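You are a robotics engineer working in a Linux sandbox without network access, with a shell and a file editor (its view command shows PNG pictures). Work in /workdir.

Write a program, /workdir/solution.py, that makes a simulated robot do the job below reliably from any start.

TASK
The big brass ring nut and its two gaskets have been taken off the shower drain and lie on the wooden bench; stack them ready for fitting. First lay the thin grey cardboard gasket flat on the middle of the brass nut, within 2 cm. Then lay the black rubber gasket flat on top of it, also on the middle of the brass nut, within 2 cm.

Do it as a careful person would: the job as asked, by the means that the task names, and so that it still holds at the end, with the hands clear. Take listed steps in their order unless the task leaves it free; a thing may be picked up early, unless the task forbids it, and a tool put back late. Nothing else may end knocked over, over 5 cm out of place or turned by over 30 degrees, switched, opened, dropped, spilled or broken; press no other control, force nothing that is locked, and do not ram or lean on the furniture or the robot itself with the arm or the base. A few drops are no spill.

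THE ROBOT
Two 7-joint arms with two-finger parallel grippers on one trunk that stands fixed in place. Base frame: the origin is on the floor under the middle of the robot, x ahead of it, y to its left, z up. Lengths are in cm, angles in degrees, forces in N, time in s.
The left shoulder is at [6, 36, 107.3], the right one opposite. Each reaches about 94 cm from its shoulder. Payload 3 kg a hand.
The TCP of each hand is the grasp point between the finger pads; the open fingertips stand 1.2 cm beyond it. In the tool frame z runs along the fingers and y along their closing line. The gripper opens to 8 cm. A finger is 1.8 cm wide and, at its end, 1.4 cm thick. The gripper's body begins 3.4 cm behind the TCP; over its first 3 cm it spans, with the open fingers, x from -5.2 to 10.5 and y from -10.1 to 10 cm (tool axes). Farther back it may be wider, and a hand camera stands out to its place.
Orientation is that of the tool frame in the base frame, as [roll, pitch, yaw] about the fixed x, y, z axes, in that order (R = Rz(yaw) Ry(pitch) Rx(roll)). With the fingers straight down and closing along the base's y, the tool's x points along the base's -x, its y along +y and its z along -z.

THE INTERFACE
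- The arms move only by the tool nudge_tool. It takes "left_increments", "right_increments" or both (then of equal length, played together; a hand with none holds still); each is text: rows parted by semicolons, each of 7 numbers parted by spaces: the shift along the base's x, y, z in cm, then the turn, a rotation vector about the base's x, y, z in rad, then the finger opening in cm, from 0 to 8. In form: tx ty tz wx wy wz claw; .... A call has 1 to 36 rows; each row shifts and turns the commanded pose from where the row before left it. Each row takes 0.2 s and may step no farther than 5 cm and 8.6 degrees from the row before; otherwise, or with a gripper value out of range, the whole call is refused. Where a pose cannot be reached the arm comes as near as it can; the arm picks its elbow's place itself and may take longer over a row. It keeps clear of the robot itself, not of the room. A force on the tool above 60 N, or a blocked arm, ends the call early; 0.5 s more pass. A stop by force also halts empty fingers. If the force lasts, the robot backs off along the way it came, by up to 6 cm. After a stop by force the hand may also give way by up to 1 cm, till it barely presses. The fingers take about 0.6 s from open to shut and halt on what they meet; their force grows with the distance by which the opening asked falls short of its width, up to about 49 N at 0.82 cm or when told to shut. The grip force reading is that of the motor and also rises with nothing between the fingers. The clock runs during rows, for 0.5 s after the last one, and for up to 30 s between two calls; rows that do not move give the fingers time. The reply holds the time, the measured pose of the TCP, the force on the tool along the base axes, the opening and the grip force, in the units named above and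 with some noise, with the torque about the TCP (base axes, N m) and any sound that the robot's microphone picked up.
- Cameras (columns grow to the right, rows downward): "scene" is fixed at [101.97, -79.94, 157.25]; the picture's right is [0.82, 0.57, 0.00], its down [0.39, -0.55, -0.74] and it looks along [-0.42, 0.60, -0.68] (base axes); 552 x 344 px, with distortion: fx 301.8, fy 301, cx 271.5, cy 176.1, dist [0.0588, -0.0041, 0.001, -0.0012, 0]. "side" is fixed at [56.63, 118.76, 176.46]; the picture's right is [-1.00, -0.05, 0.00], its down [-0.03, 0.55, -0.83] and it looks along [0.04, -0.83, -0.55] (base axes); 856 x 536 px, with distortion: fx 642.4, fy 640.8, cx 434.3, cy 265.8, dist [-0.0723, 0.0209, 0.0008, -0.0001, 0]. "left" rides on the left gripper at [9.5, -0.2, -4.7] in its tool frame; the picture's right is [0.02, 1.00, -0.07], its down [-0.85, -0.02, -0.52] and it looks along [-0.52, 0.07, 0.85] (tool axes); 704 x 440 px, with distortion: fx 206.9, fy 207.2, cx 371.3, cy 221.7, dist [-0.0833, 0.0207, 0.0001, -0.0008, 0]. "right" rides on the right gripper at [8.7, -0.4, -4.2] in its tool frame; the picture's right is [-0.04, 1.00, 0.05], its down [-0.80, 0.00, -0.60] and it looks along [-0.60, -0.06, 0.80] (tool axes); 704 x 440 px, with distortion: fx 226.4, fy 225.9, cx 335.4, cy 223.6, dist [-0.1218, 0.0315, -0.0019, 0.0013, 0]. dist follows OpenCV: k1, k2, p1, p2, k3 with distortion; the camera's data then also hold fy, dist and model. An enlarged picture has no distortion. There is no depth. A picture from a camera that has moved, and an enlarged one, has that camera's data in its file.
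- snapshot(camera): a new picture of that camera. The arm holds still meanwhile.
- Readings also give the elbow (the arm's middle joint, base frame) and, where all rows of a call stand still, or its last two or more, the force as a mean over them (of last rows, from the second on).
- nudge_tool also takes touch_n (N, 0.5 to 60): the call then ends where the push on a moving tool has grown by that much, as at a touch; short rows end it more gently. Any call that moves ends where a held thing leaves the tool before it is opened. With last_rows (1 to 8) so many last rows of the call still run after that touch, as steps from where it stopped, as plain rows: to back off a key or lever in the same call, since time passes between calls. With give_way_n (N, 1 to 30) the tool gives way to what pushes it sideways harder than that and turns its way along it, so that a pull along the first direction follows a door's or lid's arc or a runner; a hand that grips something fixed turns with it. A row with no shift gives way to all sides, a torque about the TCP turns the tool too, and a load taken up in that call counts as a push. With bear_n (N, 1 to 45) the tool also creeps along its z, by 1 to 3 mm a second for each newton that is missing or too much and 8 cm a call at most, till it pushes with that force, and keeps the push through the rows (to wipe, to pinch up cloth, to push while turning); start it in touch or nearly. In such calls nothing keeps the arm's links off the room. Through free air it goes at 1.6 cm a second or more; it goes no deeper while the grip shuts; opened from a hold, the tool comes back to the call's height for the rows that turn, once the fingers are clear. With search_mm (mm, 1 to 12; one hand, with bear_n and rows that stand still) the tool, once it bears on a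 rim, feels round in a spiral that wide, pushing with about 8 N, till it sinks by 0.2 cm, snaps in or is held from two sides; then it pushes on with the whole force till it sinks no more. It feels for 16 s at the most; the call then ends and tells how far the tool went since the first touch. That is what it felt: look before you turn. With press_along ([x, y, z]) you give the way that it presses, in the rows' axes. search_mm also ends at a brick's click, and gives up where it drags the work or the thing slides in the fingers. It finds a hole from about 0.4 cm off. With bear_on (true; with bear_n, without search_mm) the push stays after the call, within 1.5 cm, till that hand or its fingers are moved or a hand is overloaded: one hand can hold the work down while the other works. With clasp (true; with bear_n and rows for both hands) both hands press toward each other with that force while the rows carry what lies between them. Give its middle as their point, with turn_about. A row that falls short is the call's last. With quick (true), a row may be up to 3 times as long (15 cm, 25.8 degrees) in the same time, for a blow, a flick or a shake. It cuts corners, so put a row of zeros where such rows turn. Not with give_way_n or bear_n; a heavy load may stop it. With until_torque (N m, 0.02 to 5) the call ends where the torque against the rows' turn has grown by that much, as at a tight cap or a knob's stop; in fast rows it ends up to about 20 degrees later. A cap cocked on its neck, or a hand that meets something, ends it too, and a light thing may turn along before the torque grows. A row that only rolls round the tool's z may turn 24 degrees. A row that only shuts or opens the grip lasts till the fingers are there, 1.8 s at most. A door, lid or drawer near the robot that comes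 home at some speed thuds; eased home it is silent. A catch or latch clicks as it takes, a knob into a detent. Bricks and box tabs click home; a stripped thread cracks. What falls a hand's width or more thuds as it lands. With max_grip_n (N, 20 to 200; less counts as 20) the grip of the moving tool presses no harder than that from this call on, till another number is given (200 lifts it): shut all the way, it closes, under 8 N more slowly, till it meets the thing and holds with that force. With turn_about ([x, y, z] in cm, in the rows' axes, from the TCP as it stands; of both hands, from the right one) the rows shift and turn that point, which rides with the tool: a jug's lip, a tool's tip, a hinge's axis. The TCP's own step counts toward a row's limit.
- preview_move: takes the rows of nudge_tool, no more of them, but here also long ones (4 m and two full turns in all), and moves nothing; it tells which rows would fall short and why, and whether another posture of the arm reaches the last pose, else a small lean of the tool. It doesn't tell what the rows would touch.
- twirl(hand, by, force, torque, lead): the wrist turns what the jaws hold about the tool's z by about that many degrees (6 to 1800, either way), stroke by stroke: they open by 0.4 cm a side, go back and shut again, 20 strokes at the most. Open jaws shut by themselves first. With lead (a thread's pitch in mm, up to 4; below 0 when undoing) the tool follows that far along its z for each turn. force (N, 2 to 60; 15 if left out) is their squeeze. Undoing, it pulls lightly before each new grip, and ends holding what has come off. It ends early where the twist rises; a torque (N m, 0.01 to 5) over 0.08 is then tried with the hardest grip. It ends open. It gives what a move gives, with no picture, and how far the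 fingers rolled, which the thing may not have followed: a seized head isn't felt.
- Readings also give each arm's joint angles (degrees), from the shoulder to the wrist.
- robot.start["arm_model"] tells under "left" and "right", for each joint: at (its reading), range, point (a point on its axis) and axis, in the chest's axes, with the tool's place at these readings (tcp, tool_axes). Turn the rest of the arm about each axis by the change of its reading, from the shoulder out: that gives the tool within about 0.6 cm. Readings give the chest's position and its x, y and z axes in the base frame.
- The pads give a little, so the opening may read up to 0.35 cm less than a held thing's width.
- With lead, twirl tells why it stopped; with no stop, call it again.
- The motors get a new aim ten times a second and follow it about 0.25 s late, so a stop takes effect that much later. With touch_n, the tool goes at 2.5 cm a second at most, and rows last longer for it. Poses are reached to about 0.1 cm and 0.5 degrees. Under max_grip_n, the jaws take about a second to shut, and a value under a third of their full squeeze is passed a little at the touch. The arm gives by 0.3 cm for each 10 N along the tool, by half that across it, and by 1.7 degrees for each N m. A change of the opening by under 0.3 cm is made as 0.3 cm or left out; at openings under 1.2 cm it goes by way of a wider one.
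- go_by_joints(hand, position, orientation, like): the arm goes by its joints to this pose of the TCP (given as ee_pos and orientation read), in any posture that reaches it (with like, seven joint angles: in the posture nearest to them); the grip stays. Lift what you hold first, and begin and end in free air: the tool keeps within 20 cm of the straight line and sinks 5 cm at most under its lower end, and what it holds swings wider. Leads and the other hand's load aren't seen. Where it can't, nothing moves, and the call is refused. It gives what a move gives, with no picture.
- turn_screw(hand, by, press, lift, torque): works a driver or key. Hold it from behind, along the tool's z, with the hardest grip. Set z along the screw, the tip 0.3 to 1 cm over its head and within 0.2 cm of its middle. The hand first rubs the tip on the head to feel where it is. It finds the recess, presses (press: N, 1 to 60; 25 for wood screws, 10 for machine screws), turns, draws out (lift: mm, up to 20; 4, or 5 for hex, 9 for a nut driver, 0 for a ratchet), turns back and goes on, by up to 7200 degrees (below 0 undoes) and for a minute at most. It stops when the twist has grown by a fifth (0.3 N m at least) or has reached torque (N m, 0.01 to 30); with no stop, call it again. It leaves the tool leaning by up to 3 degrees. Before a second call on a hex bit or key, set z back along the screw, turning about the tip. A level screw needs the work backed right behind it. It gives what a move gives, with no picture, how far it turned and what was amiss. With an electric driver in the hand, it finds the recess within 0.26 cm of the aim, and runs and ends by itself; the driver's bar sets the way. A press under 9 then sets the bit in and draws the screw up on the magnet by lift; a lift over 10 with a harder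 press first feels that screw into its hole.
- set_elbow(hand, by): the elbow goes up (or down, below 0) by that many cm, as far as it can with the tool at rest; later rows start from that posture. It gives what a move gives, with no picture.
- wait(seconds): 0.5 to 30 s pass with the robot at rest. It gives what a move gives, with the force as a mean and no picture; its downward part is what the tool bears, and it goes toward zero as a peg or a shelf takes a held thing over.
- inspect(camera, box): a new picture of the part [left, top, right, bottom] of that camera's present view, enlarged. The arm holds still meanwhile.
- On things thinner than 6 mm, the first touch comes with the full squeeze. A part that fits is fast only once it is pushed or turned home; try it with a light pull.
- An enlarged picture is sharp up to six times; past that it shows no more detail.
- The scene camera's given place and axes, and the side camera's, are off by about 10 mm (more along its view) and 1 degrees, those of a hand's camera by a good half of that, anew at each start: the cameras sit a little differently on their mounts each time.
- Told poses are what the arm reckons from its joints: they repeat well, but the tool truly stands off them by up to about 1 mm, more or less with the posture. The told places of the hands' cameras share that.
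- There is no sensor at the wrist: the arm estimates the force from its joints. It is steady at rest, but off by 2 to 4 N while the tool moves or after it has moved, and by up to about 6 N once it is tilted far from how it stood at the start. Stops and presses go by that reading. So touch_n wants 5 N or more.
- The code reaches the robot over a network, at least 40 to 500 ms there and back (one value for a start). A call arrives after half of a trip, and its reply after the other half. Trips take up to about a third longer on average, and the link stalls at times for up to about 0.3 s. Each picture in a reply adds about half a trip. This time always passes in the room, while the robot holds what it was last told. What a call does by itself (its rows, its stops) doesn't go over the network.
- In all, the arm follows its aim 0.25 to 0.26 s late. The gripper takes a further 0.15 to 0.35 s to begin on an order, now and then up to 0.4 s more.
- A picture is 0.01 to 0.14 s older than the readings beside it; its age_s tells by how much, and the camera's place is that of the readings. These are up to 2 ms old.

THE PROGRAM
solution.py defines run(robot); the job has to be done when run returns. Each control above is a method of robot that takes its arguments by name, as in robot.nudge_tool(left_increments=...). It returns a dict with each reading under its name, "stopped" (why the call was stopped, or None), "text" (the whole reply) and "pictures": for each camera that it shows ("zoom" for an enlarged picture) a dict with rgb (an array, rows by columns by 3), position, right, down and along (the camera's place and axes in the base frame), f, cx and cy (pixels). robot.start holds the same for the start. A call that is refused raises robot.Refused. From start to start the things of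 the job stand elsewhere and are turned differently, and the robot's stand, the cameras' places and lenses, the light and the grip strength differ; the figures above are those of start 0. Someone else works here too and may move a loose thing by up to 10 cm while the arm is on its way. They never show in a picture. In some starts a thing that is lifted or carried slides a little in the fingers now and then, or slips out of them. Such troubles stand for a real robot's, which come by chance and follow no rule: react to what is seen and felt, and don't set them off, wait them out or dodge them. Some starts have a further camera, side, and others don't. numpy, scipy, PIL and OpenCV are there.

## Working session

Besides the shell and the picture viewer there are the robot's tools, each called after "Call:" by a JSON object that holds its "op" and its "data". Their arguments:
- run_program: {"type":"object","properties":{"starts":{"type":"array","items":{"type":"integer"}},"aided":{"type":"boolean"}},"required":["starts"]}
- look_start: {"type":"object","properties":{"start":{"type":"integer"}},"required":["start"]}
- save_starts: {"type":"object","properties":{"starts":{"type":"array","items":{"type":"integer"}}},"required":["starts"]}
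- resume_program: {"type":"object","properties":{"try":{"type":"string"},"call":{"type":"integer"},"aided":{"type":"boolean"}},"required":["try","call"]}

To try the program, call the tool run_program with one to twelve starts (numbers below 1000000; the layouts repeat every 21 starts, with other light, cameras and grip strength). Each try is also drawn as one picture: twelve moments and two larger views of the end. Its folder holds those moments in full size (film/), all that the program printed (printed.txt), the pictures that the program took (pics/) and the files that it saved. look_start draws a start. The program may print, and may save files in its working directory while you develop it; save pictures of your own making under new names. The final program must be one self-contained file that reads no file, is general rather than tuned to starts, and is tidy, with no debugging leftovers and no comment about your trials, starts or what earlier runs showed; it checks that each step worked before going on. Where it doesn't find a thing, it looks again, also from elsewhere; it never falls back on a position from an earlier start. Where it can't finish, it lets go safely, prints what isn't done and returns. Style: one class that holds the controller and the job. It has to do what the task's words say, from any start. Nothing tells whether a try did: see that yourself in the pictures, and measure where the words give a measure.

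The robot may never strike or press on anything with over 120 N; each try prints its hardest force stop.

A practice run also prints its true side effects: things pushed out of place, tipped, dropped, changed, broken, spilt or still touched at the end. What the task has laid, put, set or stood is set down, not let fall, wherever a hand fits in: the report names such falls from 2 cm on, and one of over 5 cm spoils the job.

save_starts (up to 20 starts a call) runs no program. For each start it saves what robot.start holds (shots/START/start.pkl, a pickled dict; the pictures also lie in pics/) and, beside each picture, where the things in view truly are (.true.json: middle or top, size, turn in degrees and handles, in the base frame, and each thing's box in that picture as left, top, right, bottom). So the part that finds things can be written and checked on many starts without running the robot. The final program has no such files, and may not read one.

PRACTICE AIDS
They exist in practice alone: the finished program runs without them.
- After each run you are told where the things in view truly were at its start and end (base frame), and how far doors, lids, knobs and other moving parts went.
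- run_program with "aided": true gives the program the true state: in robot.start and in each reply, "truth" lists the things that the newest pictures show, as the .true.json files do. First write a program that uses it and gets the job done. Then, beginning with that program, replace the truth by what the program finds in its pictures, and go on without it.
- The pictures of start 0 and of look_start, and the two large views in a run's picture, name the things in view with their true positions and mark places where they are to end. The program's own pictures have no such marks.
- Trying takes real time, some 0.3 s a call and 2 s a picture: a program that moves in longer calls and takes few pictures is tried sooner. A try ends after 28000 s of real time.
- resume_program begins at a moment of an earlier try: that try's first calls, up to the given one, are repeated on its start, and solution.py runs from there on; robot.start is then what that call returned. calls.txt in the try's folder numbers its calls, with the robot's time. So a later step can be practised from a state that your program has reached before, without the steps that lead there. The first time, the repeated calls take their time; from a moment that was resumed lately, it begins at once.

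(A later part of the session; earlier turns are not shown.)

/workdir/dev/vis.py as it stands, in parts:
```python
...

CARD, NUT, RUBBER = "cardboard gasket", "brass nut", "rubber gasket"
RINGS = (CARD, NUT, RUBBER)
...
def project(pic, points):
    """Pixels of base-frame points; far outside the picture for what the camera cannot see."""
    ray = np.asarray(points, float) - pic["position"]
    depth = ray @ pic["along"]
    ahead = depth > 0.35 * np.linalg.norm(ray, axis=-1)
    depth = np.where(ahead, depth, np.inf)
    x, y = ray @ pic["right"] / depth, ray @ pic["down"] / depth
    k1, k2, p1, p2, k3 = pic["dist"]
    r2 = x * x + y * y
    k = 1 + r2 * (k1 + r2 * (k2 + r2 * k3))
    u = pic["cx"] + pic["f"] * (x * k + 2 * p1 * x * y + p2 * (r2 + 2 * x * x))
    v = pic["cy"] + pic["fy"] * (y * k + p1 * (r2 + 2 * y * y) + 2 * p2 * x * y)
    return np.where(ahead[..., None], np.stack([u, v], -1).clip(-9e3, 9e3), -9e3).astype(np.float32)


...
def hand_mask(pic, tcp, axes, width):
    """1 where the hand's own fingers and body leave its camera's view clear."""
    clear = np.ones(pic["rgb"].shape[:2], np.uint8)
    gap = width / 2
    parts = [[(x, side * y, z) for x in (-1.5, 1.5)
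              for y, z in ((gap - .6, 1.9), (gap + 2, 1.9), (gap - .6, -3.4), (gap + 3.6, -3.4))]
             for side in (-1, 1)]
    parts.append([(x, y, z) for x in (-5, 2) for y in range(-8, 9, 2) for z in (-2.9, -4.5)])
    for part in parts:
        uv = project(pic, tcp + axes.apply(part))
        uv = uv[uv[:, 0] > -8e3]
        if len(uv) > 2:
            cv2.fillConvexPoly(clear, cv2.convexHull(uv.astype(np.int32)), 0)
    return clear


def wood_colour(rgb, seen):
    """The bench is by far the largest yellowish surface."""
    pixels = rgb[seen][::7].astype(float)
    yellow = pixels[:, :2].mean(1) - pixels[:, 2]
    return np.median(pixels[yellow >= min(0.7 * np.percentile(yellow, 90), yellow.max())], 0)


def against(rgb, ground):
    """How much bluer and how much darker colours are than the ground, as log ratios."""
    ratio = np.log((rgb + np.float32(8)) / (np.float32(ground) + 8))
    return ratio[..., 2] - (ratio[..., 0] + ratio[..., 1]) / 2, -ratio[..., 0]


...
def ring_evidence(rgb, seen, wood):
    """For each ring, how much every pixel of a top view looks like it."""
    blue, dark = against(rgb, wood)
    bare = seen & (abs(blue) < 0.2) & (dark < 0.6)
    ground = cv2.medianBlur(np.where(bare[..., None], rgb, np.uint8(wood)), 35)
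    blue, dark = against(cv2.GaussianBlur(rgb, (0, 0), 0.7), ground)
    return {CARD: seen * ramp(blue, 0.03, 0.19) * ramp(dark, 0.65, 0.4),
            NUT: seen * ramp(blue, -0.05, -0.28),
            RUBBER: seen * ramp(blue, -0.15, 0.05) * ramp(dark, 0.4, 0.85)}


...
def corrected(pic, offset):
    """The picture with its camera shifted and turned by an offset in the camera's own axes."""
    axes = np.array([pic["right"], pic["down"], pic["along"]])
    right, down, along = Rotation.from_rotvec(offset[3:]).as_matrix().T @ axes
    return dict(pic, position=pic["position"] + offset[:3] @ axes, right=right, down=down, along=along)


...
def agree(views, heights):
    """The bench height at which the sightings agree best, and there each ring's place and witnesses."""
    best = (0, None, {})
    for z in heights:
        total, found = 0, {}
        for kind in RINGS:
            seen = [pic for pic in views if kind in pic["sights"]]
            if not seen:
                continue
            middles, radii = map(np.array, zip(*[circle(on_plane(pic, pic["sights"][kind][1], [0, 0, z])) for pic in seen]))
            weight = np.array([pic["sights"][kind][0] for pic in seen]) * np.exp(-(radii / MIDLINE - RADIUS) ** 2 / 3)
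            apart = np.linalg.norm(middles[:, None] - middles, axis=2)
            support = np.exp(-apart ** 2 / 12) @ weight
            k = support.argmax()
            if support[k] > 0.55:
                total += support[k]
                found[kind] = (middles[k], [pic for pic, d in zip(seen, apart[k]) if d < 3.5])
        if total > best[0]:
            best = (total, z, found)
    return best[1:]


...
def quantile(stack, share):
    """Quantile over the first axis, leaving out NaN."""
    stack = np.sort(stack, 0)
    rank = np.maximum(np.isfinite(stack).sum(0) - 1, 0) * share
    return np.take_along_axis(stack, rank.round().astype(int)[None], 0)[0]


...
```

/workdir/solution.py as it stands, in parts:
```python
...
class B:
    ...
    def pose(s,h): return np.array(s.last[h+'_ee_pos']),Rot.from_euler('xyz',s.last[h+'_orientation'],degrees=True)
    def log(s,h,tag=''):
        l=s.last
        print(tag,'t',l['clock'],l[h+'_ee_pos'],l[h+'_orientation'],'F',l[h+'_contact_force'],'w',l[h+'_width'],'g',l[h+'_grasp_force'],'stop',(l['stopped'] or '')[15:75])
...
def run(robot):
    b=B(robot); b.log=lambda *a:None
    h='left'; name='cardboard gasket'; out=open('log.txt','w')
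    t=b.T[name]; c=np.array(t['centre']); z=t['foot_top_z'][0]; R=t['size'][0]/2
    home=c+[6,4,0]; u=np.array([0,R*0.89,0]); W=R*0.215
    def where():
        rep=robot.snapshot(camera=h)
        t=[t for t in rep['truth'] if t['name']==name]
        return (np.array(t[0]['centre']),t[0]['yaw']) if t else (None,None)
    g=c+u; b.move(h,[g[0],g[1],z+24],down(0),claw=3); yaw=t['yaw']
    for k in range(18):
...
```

```bash
cd /workdir; cat > dev/part1.py <<'E'
"""Stack the cardboard gasket and then the rubber gasket on the middle of the brass nut.

The hand cameras survey the bench, which gives the rings, the things in the way and the
cameras' own errors. Each gasket is pinched by its wall, carried low round the obstacles and
set down on the nut. After every step the robot looks again and acts on what it sees.
Lengths are in cm and angles in degrees; a hand's pose is (x, y, z, yaw), fingers down.
"""
import itertools

import cv2
import numpy as np
from numpy.linalg import norm
from scipy import ndimage, optimize, sparse
from scipy.sparse.csgraph import dijkstra
from scipy.spatial.transform import Rotation

NUT, CARD, RUBBER = RINGS = "brass nut", "cardboard gasket", "rubber gasket"
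HANDS = {"left": 1, "right": -1}

# The three rings share one outer radius, which is measured; their shapes are given in that unit.
USUAL_RADIUS = 5.35
WALL, MIDLINE = 0.215, 0.89
THICKNESS = {NUT: 0.243, CARD: 0.028, RUBBER: 0.06}
PROFILE = {NUT: [(0.78, 1.0, 0.0), (0.78, 1.0, 0.05), (0.78, 0.92, 0.12), (0.78, 0.89, 0.18), (0.78, 0.86, 0.243)],
           CARD: [(0.785, 1.0, 0.26)]}  # inner radius, outer radius and height of slices through the stack

# The robot: shoulder, wrist, fingertips, and the hand's outline as boxes (x from, x to, half y).
SHOULDER = np.array([6.0, 36.0, 107.3])
WRIST_BACK, WRIST_UP, WRIST_REACH = 8.8, 20.7, (23.5, 70.3)
WRIST_TURN = (-186, 96)  # of the left hand against its arm; the right one is the mirror image
TIP = 1.2
OUTLINE = [(-4.0, 4.0, 10.3), (-5.3, 11.0, 4.6)]

# Heights of the fingertips over the bench. The rubber gasket hangs down from the grip.
SURVEY_HEIGHT, TRAVEL_HEIGHT, CHECK_HEIGHT, HOVER_HEIGHT = 27.0, 21.0, 13.0, 6.5
SAG = {CARD: 0.9, RUBBER: 4.3}

PINCH_OPENING = 2.4
CENTRED, ALLOWED, NUDGE_RANGE = 0.9, 1.7, 3.6  # distances of a gasket from the middle of the nut
MAX_STEPS = 60
PIXEL, SPOKES = 0.2, 48


# ---------------------------------------------------------------- geometry

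def unit(angle):
    return np.stack([np.cos(np.radians(angle)), np.sin(np.radians(angle))], -1)


def bearing(vector):
    return np.degrees(np.arctan2(vector[..., 1], vector[..., 0]))


def ramp(value, zero, one):
    return np.clip((value - zero) / (one - zero), 0, 1)


def plane(xs, ys, z):
    return np.stack(np.broadcast_arrays(xs[:, None], ys[None, :], z), -1)


def quantile(stack, share):
    """Quantile over the first axis, leaving out NaN."""
    stack = np.sort(stack, 0)
    rank = np.maximum(np.isfinite(stack).sum(0) - 1, 0) * share
    return np.take_along_axis(stack, rank.round().astype(int)[None], 0)[0]


def circle(points):
    """Middle and radius of the level circle through the points."""
    xy = points[:, :2]
    middle = np.linalg.lstsq(np.c_[2 * xy, np.ones(len(xy))], (xy ** 2).sum(1), rcond=None)[0][:2]
    return middle, norm(xy - middle, axis=1).mean()


def fingers_down(yaw):
    return Rotation.from_euler("xyz", [180, 0, 180 + yaw], degrees=True)


def from_shoulder(hand, xy):
    return xy - SHOULDER[:2] * (1, HANDS[hand])


def wrist_yaw(hand, xy, yaw):
    """The same heading, counted so that the wrist gets there without passing its stop."""
    middle = bearing(from_shoulder(hand, xy)) + HANDS[hand] * np.mean(WRIST_TURN)
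    return middle + (yaw - middle + 180) % 360 - 180


def within_reach(hand, pose):
    """The pose, moved toward or away from the shoulder as far as the arm needs."""
    rise = pose[2] + WRIST_UP - SHOULDER[2]
    least, most = WRIST_BACK + np.sqrt(np.maximum(np.square(WRIST_REACH) - rise ** 2, 400))
    arm = from_shoulder(hand, np.array(pose[:2]))
    return np.r_[pose[:2] + arm * (np.clip(norm(arm), least, most) / norm(arm) - 1), pose[2:]]


# ---------------------------------------------------------------- cameras

def camera_axes(pic):
    return np.array([pic["right"], pic["down"], pic["along"]])


def corrected(pic, offset):
    """The picture with its camera shifted and turned by an offset in the camera's own axes."""
    right, down, along = Rotation.from_rotvec(offset[3:]).as_matrix().T @ camera_axes(pic)
    return dict(pic, position=pic["position"] + offset[:3] @ camera_axes(pic), right=right, down=down, along=along)


def project(pic, points):
    """Pixels of base-frame points; far outside the picture for what is not ahead of the camera."""
    ray = points - pic["position"]
    depth = ray @ pic["along"]
    ahead = depth > 0.35 * norm(ray, axis=-1)
    depth = np.where(ahead, depth, np.inf)
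    x, y = ray @ pic["right"] / depth, ray @ pic["down"] / depth
    k1, k2, p1, p2, k3 = pic.get("dist", np.zeros(5))
    r2 = x * x + y * y
    k = 1 + r2 * (k1 + r2 * (k2 + r2 * k3))
    u = pic["cx"] + pic["f"] * (x * k + 2 * p1 * x * y + p2 * (r2 + 2 * x * x))
    v = pic["cy"] + pic.get("fy", pic["f"]) * (y * k + p1 * (r2 + 2 * y * y) + 2 * p2 * x * y)
    return np.where(ahead[..., None], np.stack([u, v], -1).clip(-5e3, 5e3), -9e3).astype(np.float32)


def on_plane(pic, rays, point, normal=(0, 0, 1)):
    """Where rays, given in the camera's axes, meet a plane."""
    rays = rays @ camera_axes(pic)
    return pic["position"] + rays * ((point - pic["position"]) @ normal / (rays @ normal))[:, None]


def hand_mask(pic, tcp, tool, width):
    """1 where the hand's own fingers and body leave its camera's view clear."""
    clear = np.ones(pic["rgb"].shape[:2], np.uint8)
    finger = ((-0.6, 1.9), (2.0, 1.9), (-0.6, -3.4), (3.6, -3.4))
    parts = [[(x, side * (width / 2 + y), z) for x in (-1.5, 1.5) for y, z in finger] for side in (-1, 1)]
    parts.append(list(itertools.product((-5, 2), range(-8, 9, 2), (-2.9, -4.5))))
    for part in parts:
        corners = project(pic, tcp + tool.apply(part))
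        corners = corners[corners[:, 0] > -8e3]
        if len(corners) > 2:
            cv2.fillConvexPoly(clear, cv2.convexHull(corners.astype(np.int32)), 0)
    return clear


def colours(pic, points):
    """Colours at a 2-D array of points, and which of the points the camera sees at all."""
    uv = project(pic, points)
    return cv2.remap(pic["rgb"], uv, None, cv2.INTER_LINEAR), cv2.remap(pic["clear"], uv, None, cv2.INTER_NEAREST) > 0


def wood_colour(rgb, seen):
    """The bench is by far the largest yellowish surface."""
    pixels = (rgb[seen] if seen.any() else rgb[0])[::7].astype(float)
    yellow = pixels[:, :2].mean(1) - pixels[:, 2]
    return np.median(pixels[yellow >= min(0.7 * np.percentile(yellow, 90), yellow.max())], 0)


def against(rgb, ground):
    """How much bluer and how much darker colours are than the ground, as log ratios."""
    ratio = np.log((rgb + np.float32(8)) / (np.float32(ground) + 8))
    return ratio[..., 2] - (ratio[..., 0] + ratio[..., 1]) / 2, -ratio[..., 0]


def not_wood(rgb, wood):
    blue, dark = against(rgb, wood)
    return np.maximum(ramp(blue, 0.06, 0.2), ramp(dark, 0.5, 0.9))


# ---------------------------------------------------------------- finding the rings

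def ring_evidence(rgb, seen, wood):
    """For each ring, how much every pixel of a top view looks like it."""
    blue, dark = against(rgb, wood)
    bare = seen & (abs(blue) < 0.2) & (dark < 0.6)
    ground = cv2.medianBlur(np.where(bare[..., None], rgb, np.uint8(wood)), 35)
    blue, dark = against(cv2.GaussianBlur(rgb, (0, 0), 0.7), ground)
    return {NUT: seen * ramp(blue, -0.05, -0.28),
            CARD: seen * ramp(blue, 0.03, 0.19) * ramp(dark, 0.65, 0.4),
            RUBBER: seen * ramp(blue, -0.15, 0.05) * ramp(dark, 0.4, 0.85)}


def trace_wall(evidence, seen, middle, radius):
    """Points along the middle of a ring's wall near a guessed circle, in pixels of the top view."""
    angle = np.linspace(0, 360, SPOKES, endpoint=False)
    waves = np.c_[np.ones(SPOKES), unit(angle), unit(2 * angle)]
    across = np.linspace(-0.42, 0.42, 43) * radius
    guess = np.full(SPOKES, radius)
    for _ in range(3):
        spokes = np.moveaxis(middle + (guess[:, None] + across)[..., None] * unit(angle)[:, None], -1, 0)
        cut = ndimage.map_coordinates(evidence, spokes, order=1)
        visible = ndimage.map_coordinates(seen, spokes[..., 8:-8], order=0).all(1)
        peak = cut[:, 10:-10].max(1)
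        mass = np.maximum(cut - 0.4 * peak[:, None], 0) + 1e-9
        found = guess + mass @ across / mass.sum(1)
        good = visible & (peak > 0.35) & (cut[:, [0, -1]].max(1) < 0.7 * peak)
        if good.sum() < 0.35 * SPOKES:
            return np.empty((0, 2))
        guess = waves @ optimize.least_squares(lambda c: np.r_[(waves @ c - found)[good], 0.5 * c[3:]],
                                               [radius, 0, 0, 0, 0], loss="soft_l1").x
    return (middle + found[:, None] * unit(angle))[good & (abs(found - guess) < 0.12 * radius)]


def sight_rings(pic, z, radii):
    """Note in the picture the wood's colour and, for each ring, a score and the rays to its wall."""
    eye = pic["position"]
    reach = min(55, 14 + 1.3 * (eye[2] - z))
    span = np.arange(-reach, reach, PIXEL)
    rgb, seen = colours(pic, plane(eye[0] + span, eye[1] + span, z))
    wood, sights = wood_colour(rgb, seen), {}
    filled = cv2.blur(seen * not_wood(rgb, wood), (27, 27))
    for kind, evidence in ring_evidence(rgb, seen, wood).items():
        peaks = []
        for radius in radii / PIXEL:
            size = int(1.35 * radius)
            r = np.hypot(*np.mgrid[-size:size + 1, -size:size + 1]) / radius
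            wall, inside, outside = abs(r - MIDLINE) < WALL / 2, abs(r - 0.5) < 0.12, abs(r - 1.24) < 0.1
            template = wall / wall.sum() - 0.8 * inside / inside.sum() - 0.5 * outside / outside.sum()
            score = cv2.filter2D(evidence, -1, template, borderType=cv2.BORDER_CONSTANT) * (1 - 0.4 * filled)
            peaks.append((score.max(), np.unravel_index(score.argmax(), score.shape), radius))
        score, middle, radius = max(peaks)
        line = trace_wall(evidence, seen, np.array(middle), MIDLINE * radius) if score > 0.3 else []
        if len(line) > 0.35 * SPOKES:
            rays = np.c_[span[0] + PIXEL * line, np.full(len(line), z - eye[2])]
            sights[kind] = (score, rays @ camera_axes(pic).T)
    return dict(pic, wood=wood, sights=sights)


def agree(views, heights):
    """The bench height at which the sightings agree best, and there each ring's place and witnesses."""
    best = (0, np.mean(heights), {})
    for z in heights:
        total, found = 0, {}
        for kind in RINGS:
            pics = [pic for pic in views if kind in pic["sights"]]
            if not pics:
                continue
            circles = [circle(on_plane(pic, pic["sights"][kind][1], [0, 0, z])) for pic in pics]
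            middles, radii = map(np.array, zip(*circles))
            weight = [pic["sights"][kind][0] for pic in pics] * np.exp(-(radii / MIDLINE - USUAL_RADIUS) ** 2 / 3)
            apart = norm(middles[:, None] - middles, axis=2)
            support = np.exp(-apart ** 2 / 12) @ weight
            k = support.argmax()
            if support[k] > 0.9:
                total += support[k]
                found[kind] = (middles[k], [pic for pic, gap in zip(pics, apart[k]) if gap < 3.5])
        if total > best[0]:
            best = (total, z, found)
    return best[1:]


def adjust(z, found):
    """Bench height, ring radius, ring places and hand camera offsets that fit all the sightings."""
    def split(v):
        return v[0], v[1], dict(zip(found, v[14:].reshape(-1, 2))), dict(zip(HANDS, v[2:14].reshape(2, 6)))

    def errors(v):
        bench, radius, places, offsets = split(v)
        out = [v[2:14] / np.tile([0.5, 0.5, 0.5, 0.01, 0.01, 0.01], 2), [(radius - USUAL_RADIUS) / 0.5]]
        for kind, (_, pics) in found.items():
            midline, spread = (0.85, 0.6) if kind == NUT else (MIDLINE, 0.15)
            level = [0, 0, bench + 0.55 * THICKNESS[kind] * radius]
            for pic in pics:
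                wall = on_plane(corrected(pic, offsets[pic["hand"]]), pic["sights"][kind][1], level)
                out.append((norm(wall[:, :2] - places[kind], axis=1) - midline * radius) / spread)
        return np.concatenate(out)

    first = np.concatenate([[z, USUAL_RADIUS], np.zeros(12)] + [place for place, _ in found.values()])
    return split(optimize.least_squares(errors, first, loss="soft_l1", x_scale="jac").x)


def fit_gasket(pic, rays, z, radius):
    """Middle and slope of a gasket on or just over the bench; None if the rays do not fit one."""
    def errors(v):
        wall = on_plane(pic, rays, v[:3], np.r_[-v[3:], 1])
        return np.r_[norm(wall - v[:3], axis=1) - MIDLINE * radius, 0.5 * v[3:]]

    first = np.r_[circle(on_plane(pic, rays, [0, 0, z]))[0], z, 0, 0]
    fit = optimize.least_squares(errors, first, loss="soft_l1", f_scale=0.1)
    if np.median(abs(fit.fun)) < 0.15 and -1 < fit.x[2] - z < 3 and norm(fit.x[3:]) < 0.6:
        return fit.x[:3], fit.x[3:]
    return None


def match_covered(pic, kind, guess, z, radius):
    """Score and place of a ring of the stack near a guess, from what the gaskets above it leave visible."""
    eye, span = pic["position"], np.arange(-80, 81) * PIXEL
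    for _ in range(2):
        rgb, seen = colours(pic, plane(guess[0] + span, guess[1] + span, z))
        evidence = ring_evidence(rgb, seen, pic["wood"])
        cover = sum(evidence[above] for above in RINGS[RINGS.index(kind) + 1:]).clip(0, 1)
        votes = evidence[kind] - seen * (1 - evidence[kind]) * (1 - cv2.dilate(cover, None))
        shape = np.zeros(votes.shape, bool)
        for inner, outer, height in radius * np.array(PROFILE[kind]):
            shrink = 1 - height / (eye[2] - z)
            r = norm(plane(span, span, 0)[..., :2] * shrink + (guess - eye[:2]) * (shrink - 1), axis=2)
            shape |= (r > inner) & (r < outer)
        score = cv2.filter2D(votes, -1, shape / shape.sum(), borderType=cv2.BORDER_CONSTANT)[60:-60, 60:-60]
        guess = guess + span[60 + np.array(np.unravel_index(score.argmax(), score.shape))]
    return score.max(), guess


# ---------------------------------------------------------------- mapping the bench

def bench_edges(views, z, places):
    """The free strip of bench round the rings: the direction across it, its front and its back."""
    ground = plane(np.mean(places, 0)[0] + np.arange(-42, 42, 0.5), np.arange(-50, 50, 0.5), z)
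    foreign = []
    for pic in views:
        rgb, seen = colours(pic, ground)
        foreign.append(np.where(seen, not_wood(rgb, pic["wood"]), np.nan))
    foreign = quantile(foreign, 0.3)
    xy, foreign = ground[np.isfinite(foreign), :2], foreign[np.isfinite(foreign)]
    depth, options = np.arange(-50, 175, 0.5), []
    for ahead in unit(np.arange(-14, 14.1, 0.5)):
        bins, rings = np.searchsorted(depth, xy @ ahead - 0.25), places @ ahead
        count = np.bincount(bins, minlength=len(depth))
        mean = np.where(count > 40, np.bincount(bins, foreign, len(depth)) / np.maximum(count, 1), 1)
        step = ndimage.gaussian_filter1d(mean, 1.5, order=1)
        front = np.where((depth < rings.min()) & (depth > rings.min() - 38), -step, -1)
        back = np.where((depth > rings.max() + 3) & (depth < rings.max() + 38), step, -1)
        options.append((front.max() + back.max(), ahead, depth[front.argmax()], depth[back.argmax()]))
    return max(options, key=lambda option: option[0])[1:]


def level_circles(views, xs, ys, z, radii):
    """Circles at height z that the views agree on: how whole, how unlike wood inside, middle, radius."""
    level, pixel = plane(xs, ys, z), xs[1] - xs[0]
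    edges = np.zeros(level.shape[:2], np.complex64)
    weights, foreign = np.zeros((2, len(xs), len(ys)))
    for pic in views:
        height = pic["position"][2] - z
        near = abs(ys - pic["position"][1]) < 2.2 * height
        if near.sum() > 9:
            rgb, seen = colours(pic, level[:, near])
            gx, gy = np.gradient(cv2.GaussianBlur(np.log(rgb.mean(2, np.float32) + 8), (0, 0), 0.8))
            steep = height / norm(level[:, near] - pic["position"], axis=2)
            weight = cv2.erode(np.uint8(seen), None, iterations=3) * steep ** 3
            edges[:, near] += weight * (gx + 1j * gy) ** 2 / (gx * gx + gy * gy + 0.013 ** 2)
            foreign[:, near] += weight * not_wood(rgb, pic["wood"])
            weights[:, near] += weight
    edges /= weights + 0.03
    foreign = cv2.blur(foreign / (weights + 1e-4), (13, 13))
    u, v = np.mgrid[-30:31, -30:31] * pixel
    score = 0
    for radius in radii:
        rim = np.exp(-(np.hypot(u, v) - radius) ** 2 / 0.07)
        rim = rim / rim.sum() * np.exp(2j * np.arctan2(v, u))
        score = np.maximum(score, sum(cv2.filter2D(part(edges), -1, part(rim)) for part in (np.real, np.imag)))
    angle = np.arange(0, 360, 4)
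    for i, j in np.argwhere((score > 0.25) & (score == ndimage.maximum_filter(score, 21))):
        rims = np.moveaxis((i, j) + radii[:, None, None] / pixel * unit(angle), -1, 0)
        rims = (ndimage.map_coordinates(edges, rims, order=1) * np.exp(-2j * np.radians(angle))).real
        whole = np.percentile(ndimage.uniform_filter1d(rims, 6, mode="wrap"), 20, axis=1)
        if whole.max() > 0:
            yield whole.max(), foreign[i, j], level[i, j, :2], radii[whole > 0.6 * whole.max()].max()


def solid_columns(views, xs, ys, z, on_strip):
    """Discs round the places where something upright hides the wood behind it in most views."""
    xy, pixel = plane(xs, ys, 0)[..., :2], xs[1] - xs[0]

    def blueness(pic, height):
        rgb, seen = colours(pic, plane(xs, ys, z + height))
        return np.where(seen, against(rgb, pic["wood"])[0], np.nan)

    ground, excess = np.nan_to_num(quantile([blueness(pic, 0) for pic in views], 0.3), nan=1), []
    for pic, height in itertools.product(views, (2, 4, 6, 8)):
        eye = pic["position"]
        behind = eye[:2] + (xy - eye[:2]) / (1 - height / (eye[2] - z))
        behind = ndimage.map_coordinates(ground, np.moveaxis(behind - xy[0, 0], -1, 0) / pixel, order=1, cval=1)
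        excess.append(np.where(abs(behind) < 0.14, blueness(pic, height) - behind, np.nan))
    solid = on_strip(xy) & (quantile(excess, 0.4) > 0.07) & (ground > 0.05) & (np.isfinite(excess).sum(0) > 6)
    labels, count = ndimage.label(ndimage.binary_opening(ndimage.binary_closing(solid), iterations=3))
    return [cv2.minEnclosingCircle(np.float32(xy[labels == k + 1])) for k in range(count)]


def standing_things(views, z, strip, rings):
    """What stands on the strip, as (middle, radius, height, room for a handle that cannot be seen)."""
    ahead, front, back = strip
    ys = np.arange(-84, 88, 0.25)
    corners = [(depth - y * ahead[1]) / ahead[0] for depth in (front, back) for y in ys[[0, -1]]]
    xs, things = np.arange(min(corners) - 3, max(corners) + 3, 0.25), []

    def on_strip(xy, margin=0):
        return (xy @ ahead > front + margin) & (xy @ ahead < back - margin)

    def is_new(middle, radius):
        return all(norm(middle - thing[0]) > thing[1] + radius for thing in things)

    rims = [(*rim, height) for height in np.arange(7, 18.5, 0.6)
            for rim in level_circles(views, xs, ys, z + height, np.arange(2.2, 6.9, 0.25))]
    for whole, filled, middle, radius, height in sorted(rims, key=lambda rim: -rim[0]):
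        if whole > 0.55 and filled > 0.85 and on_strip(middle) and is_new(middle, radius - 1):
            things.append((middle, radius + (radius > 4), height + 1, 0))
    for middle, radius in solid_columns(views, xs[::2], ys[::2], z, on_strip):
        if is_new(np.array(middle), 1):
            things.append((np.array(middle), radius + 1, TRAVEL_HEIGHT - 3, 0))
    # Of a clear vessel only the foot shows well.
    for whole, _, middle, radius in level_circles(views, xs, ys, z + 0.2, np.arange(3.8, 6.2, 0.2)):
        if whole > 0.19 and on_strip(middle, 3) and is_new(middle, radius) and norm(rings - middle, axis=1).min() > 11:
            things.append((middle, 1.25 * radius, TRAVEL_HEIGHT - 3, 4))
    return things

E
```

```text
(no output)
```

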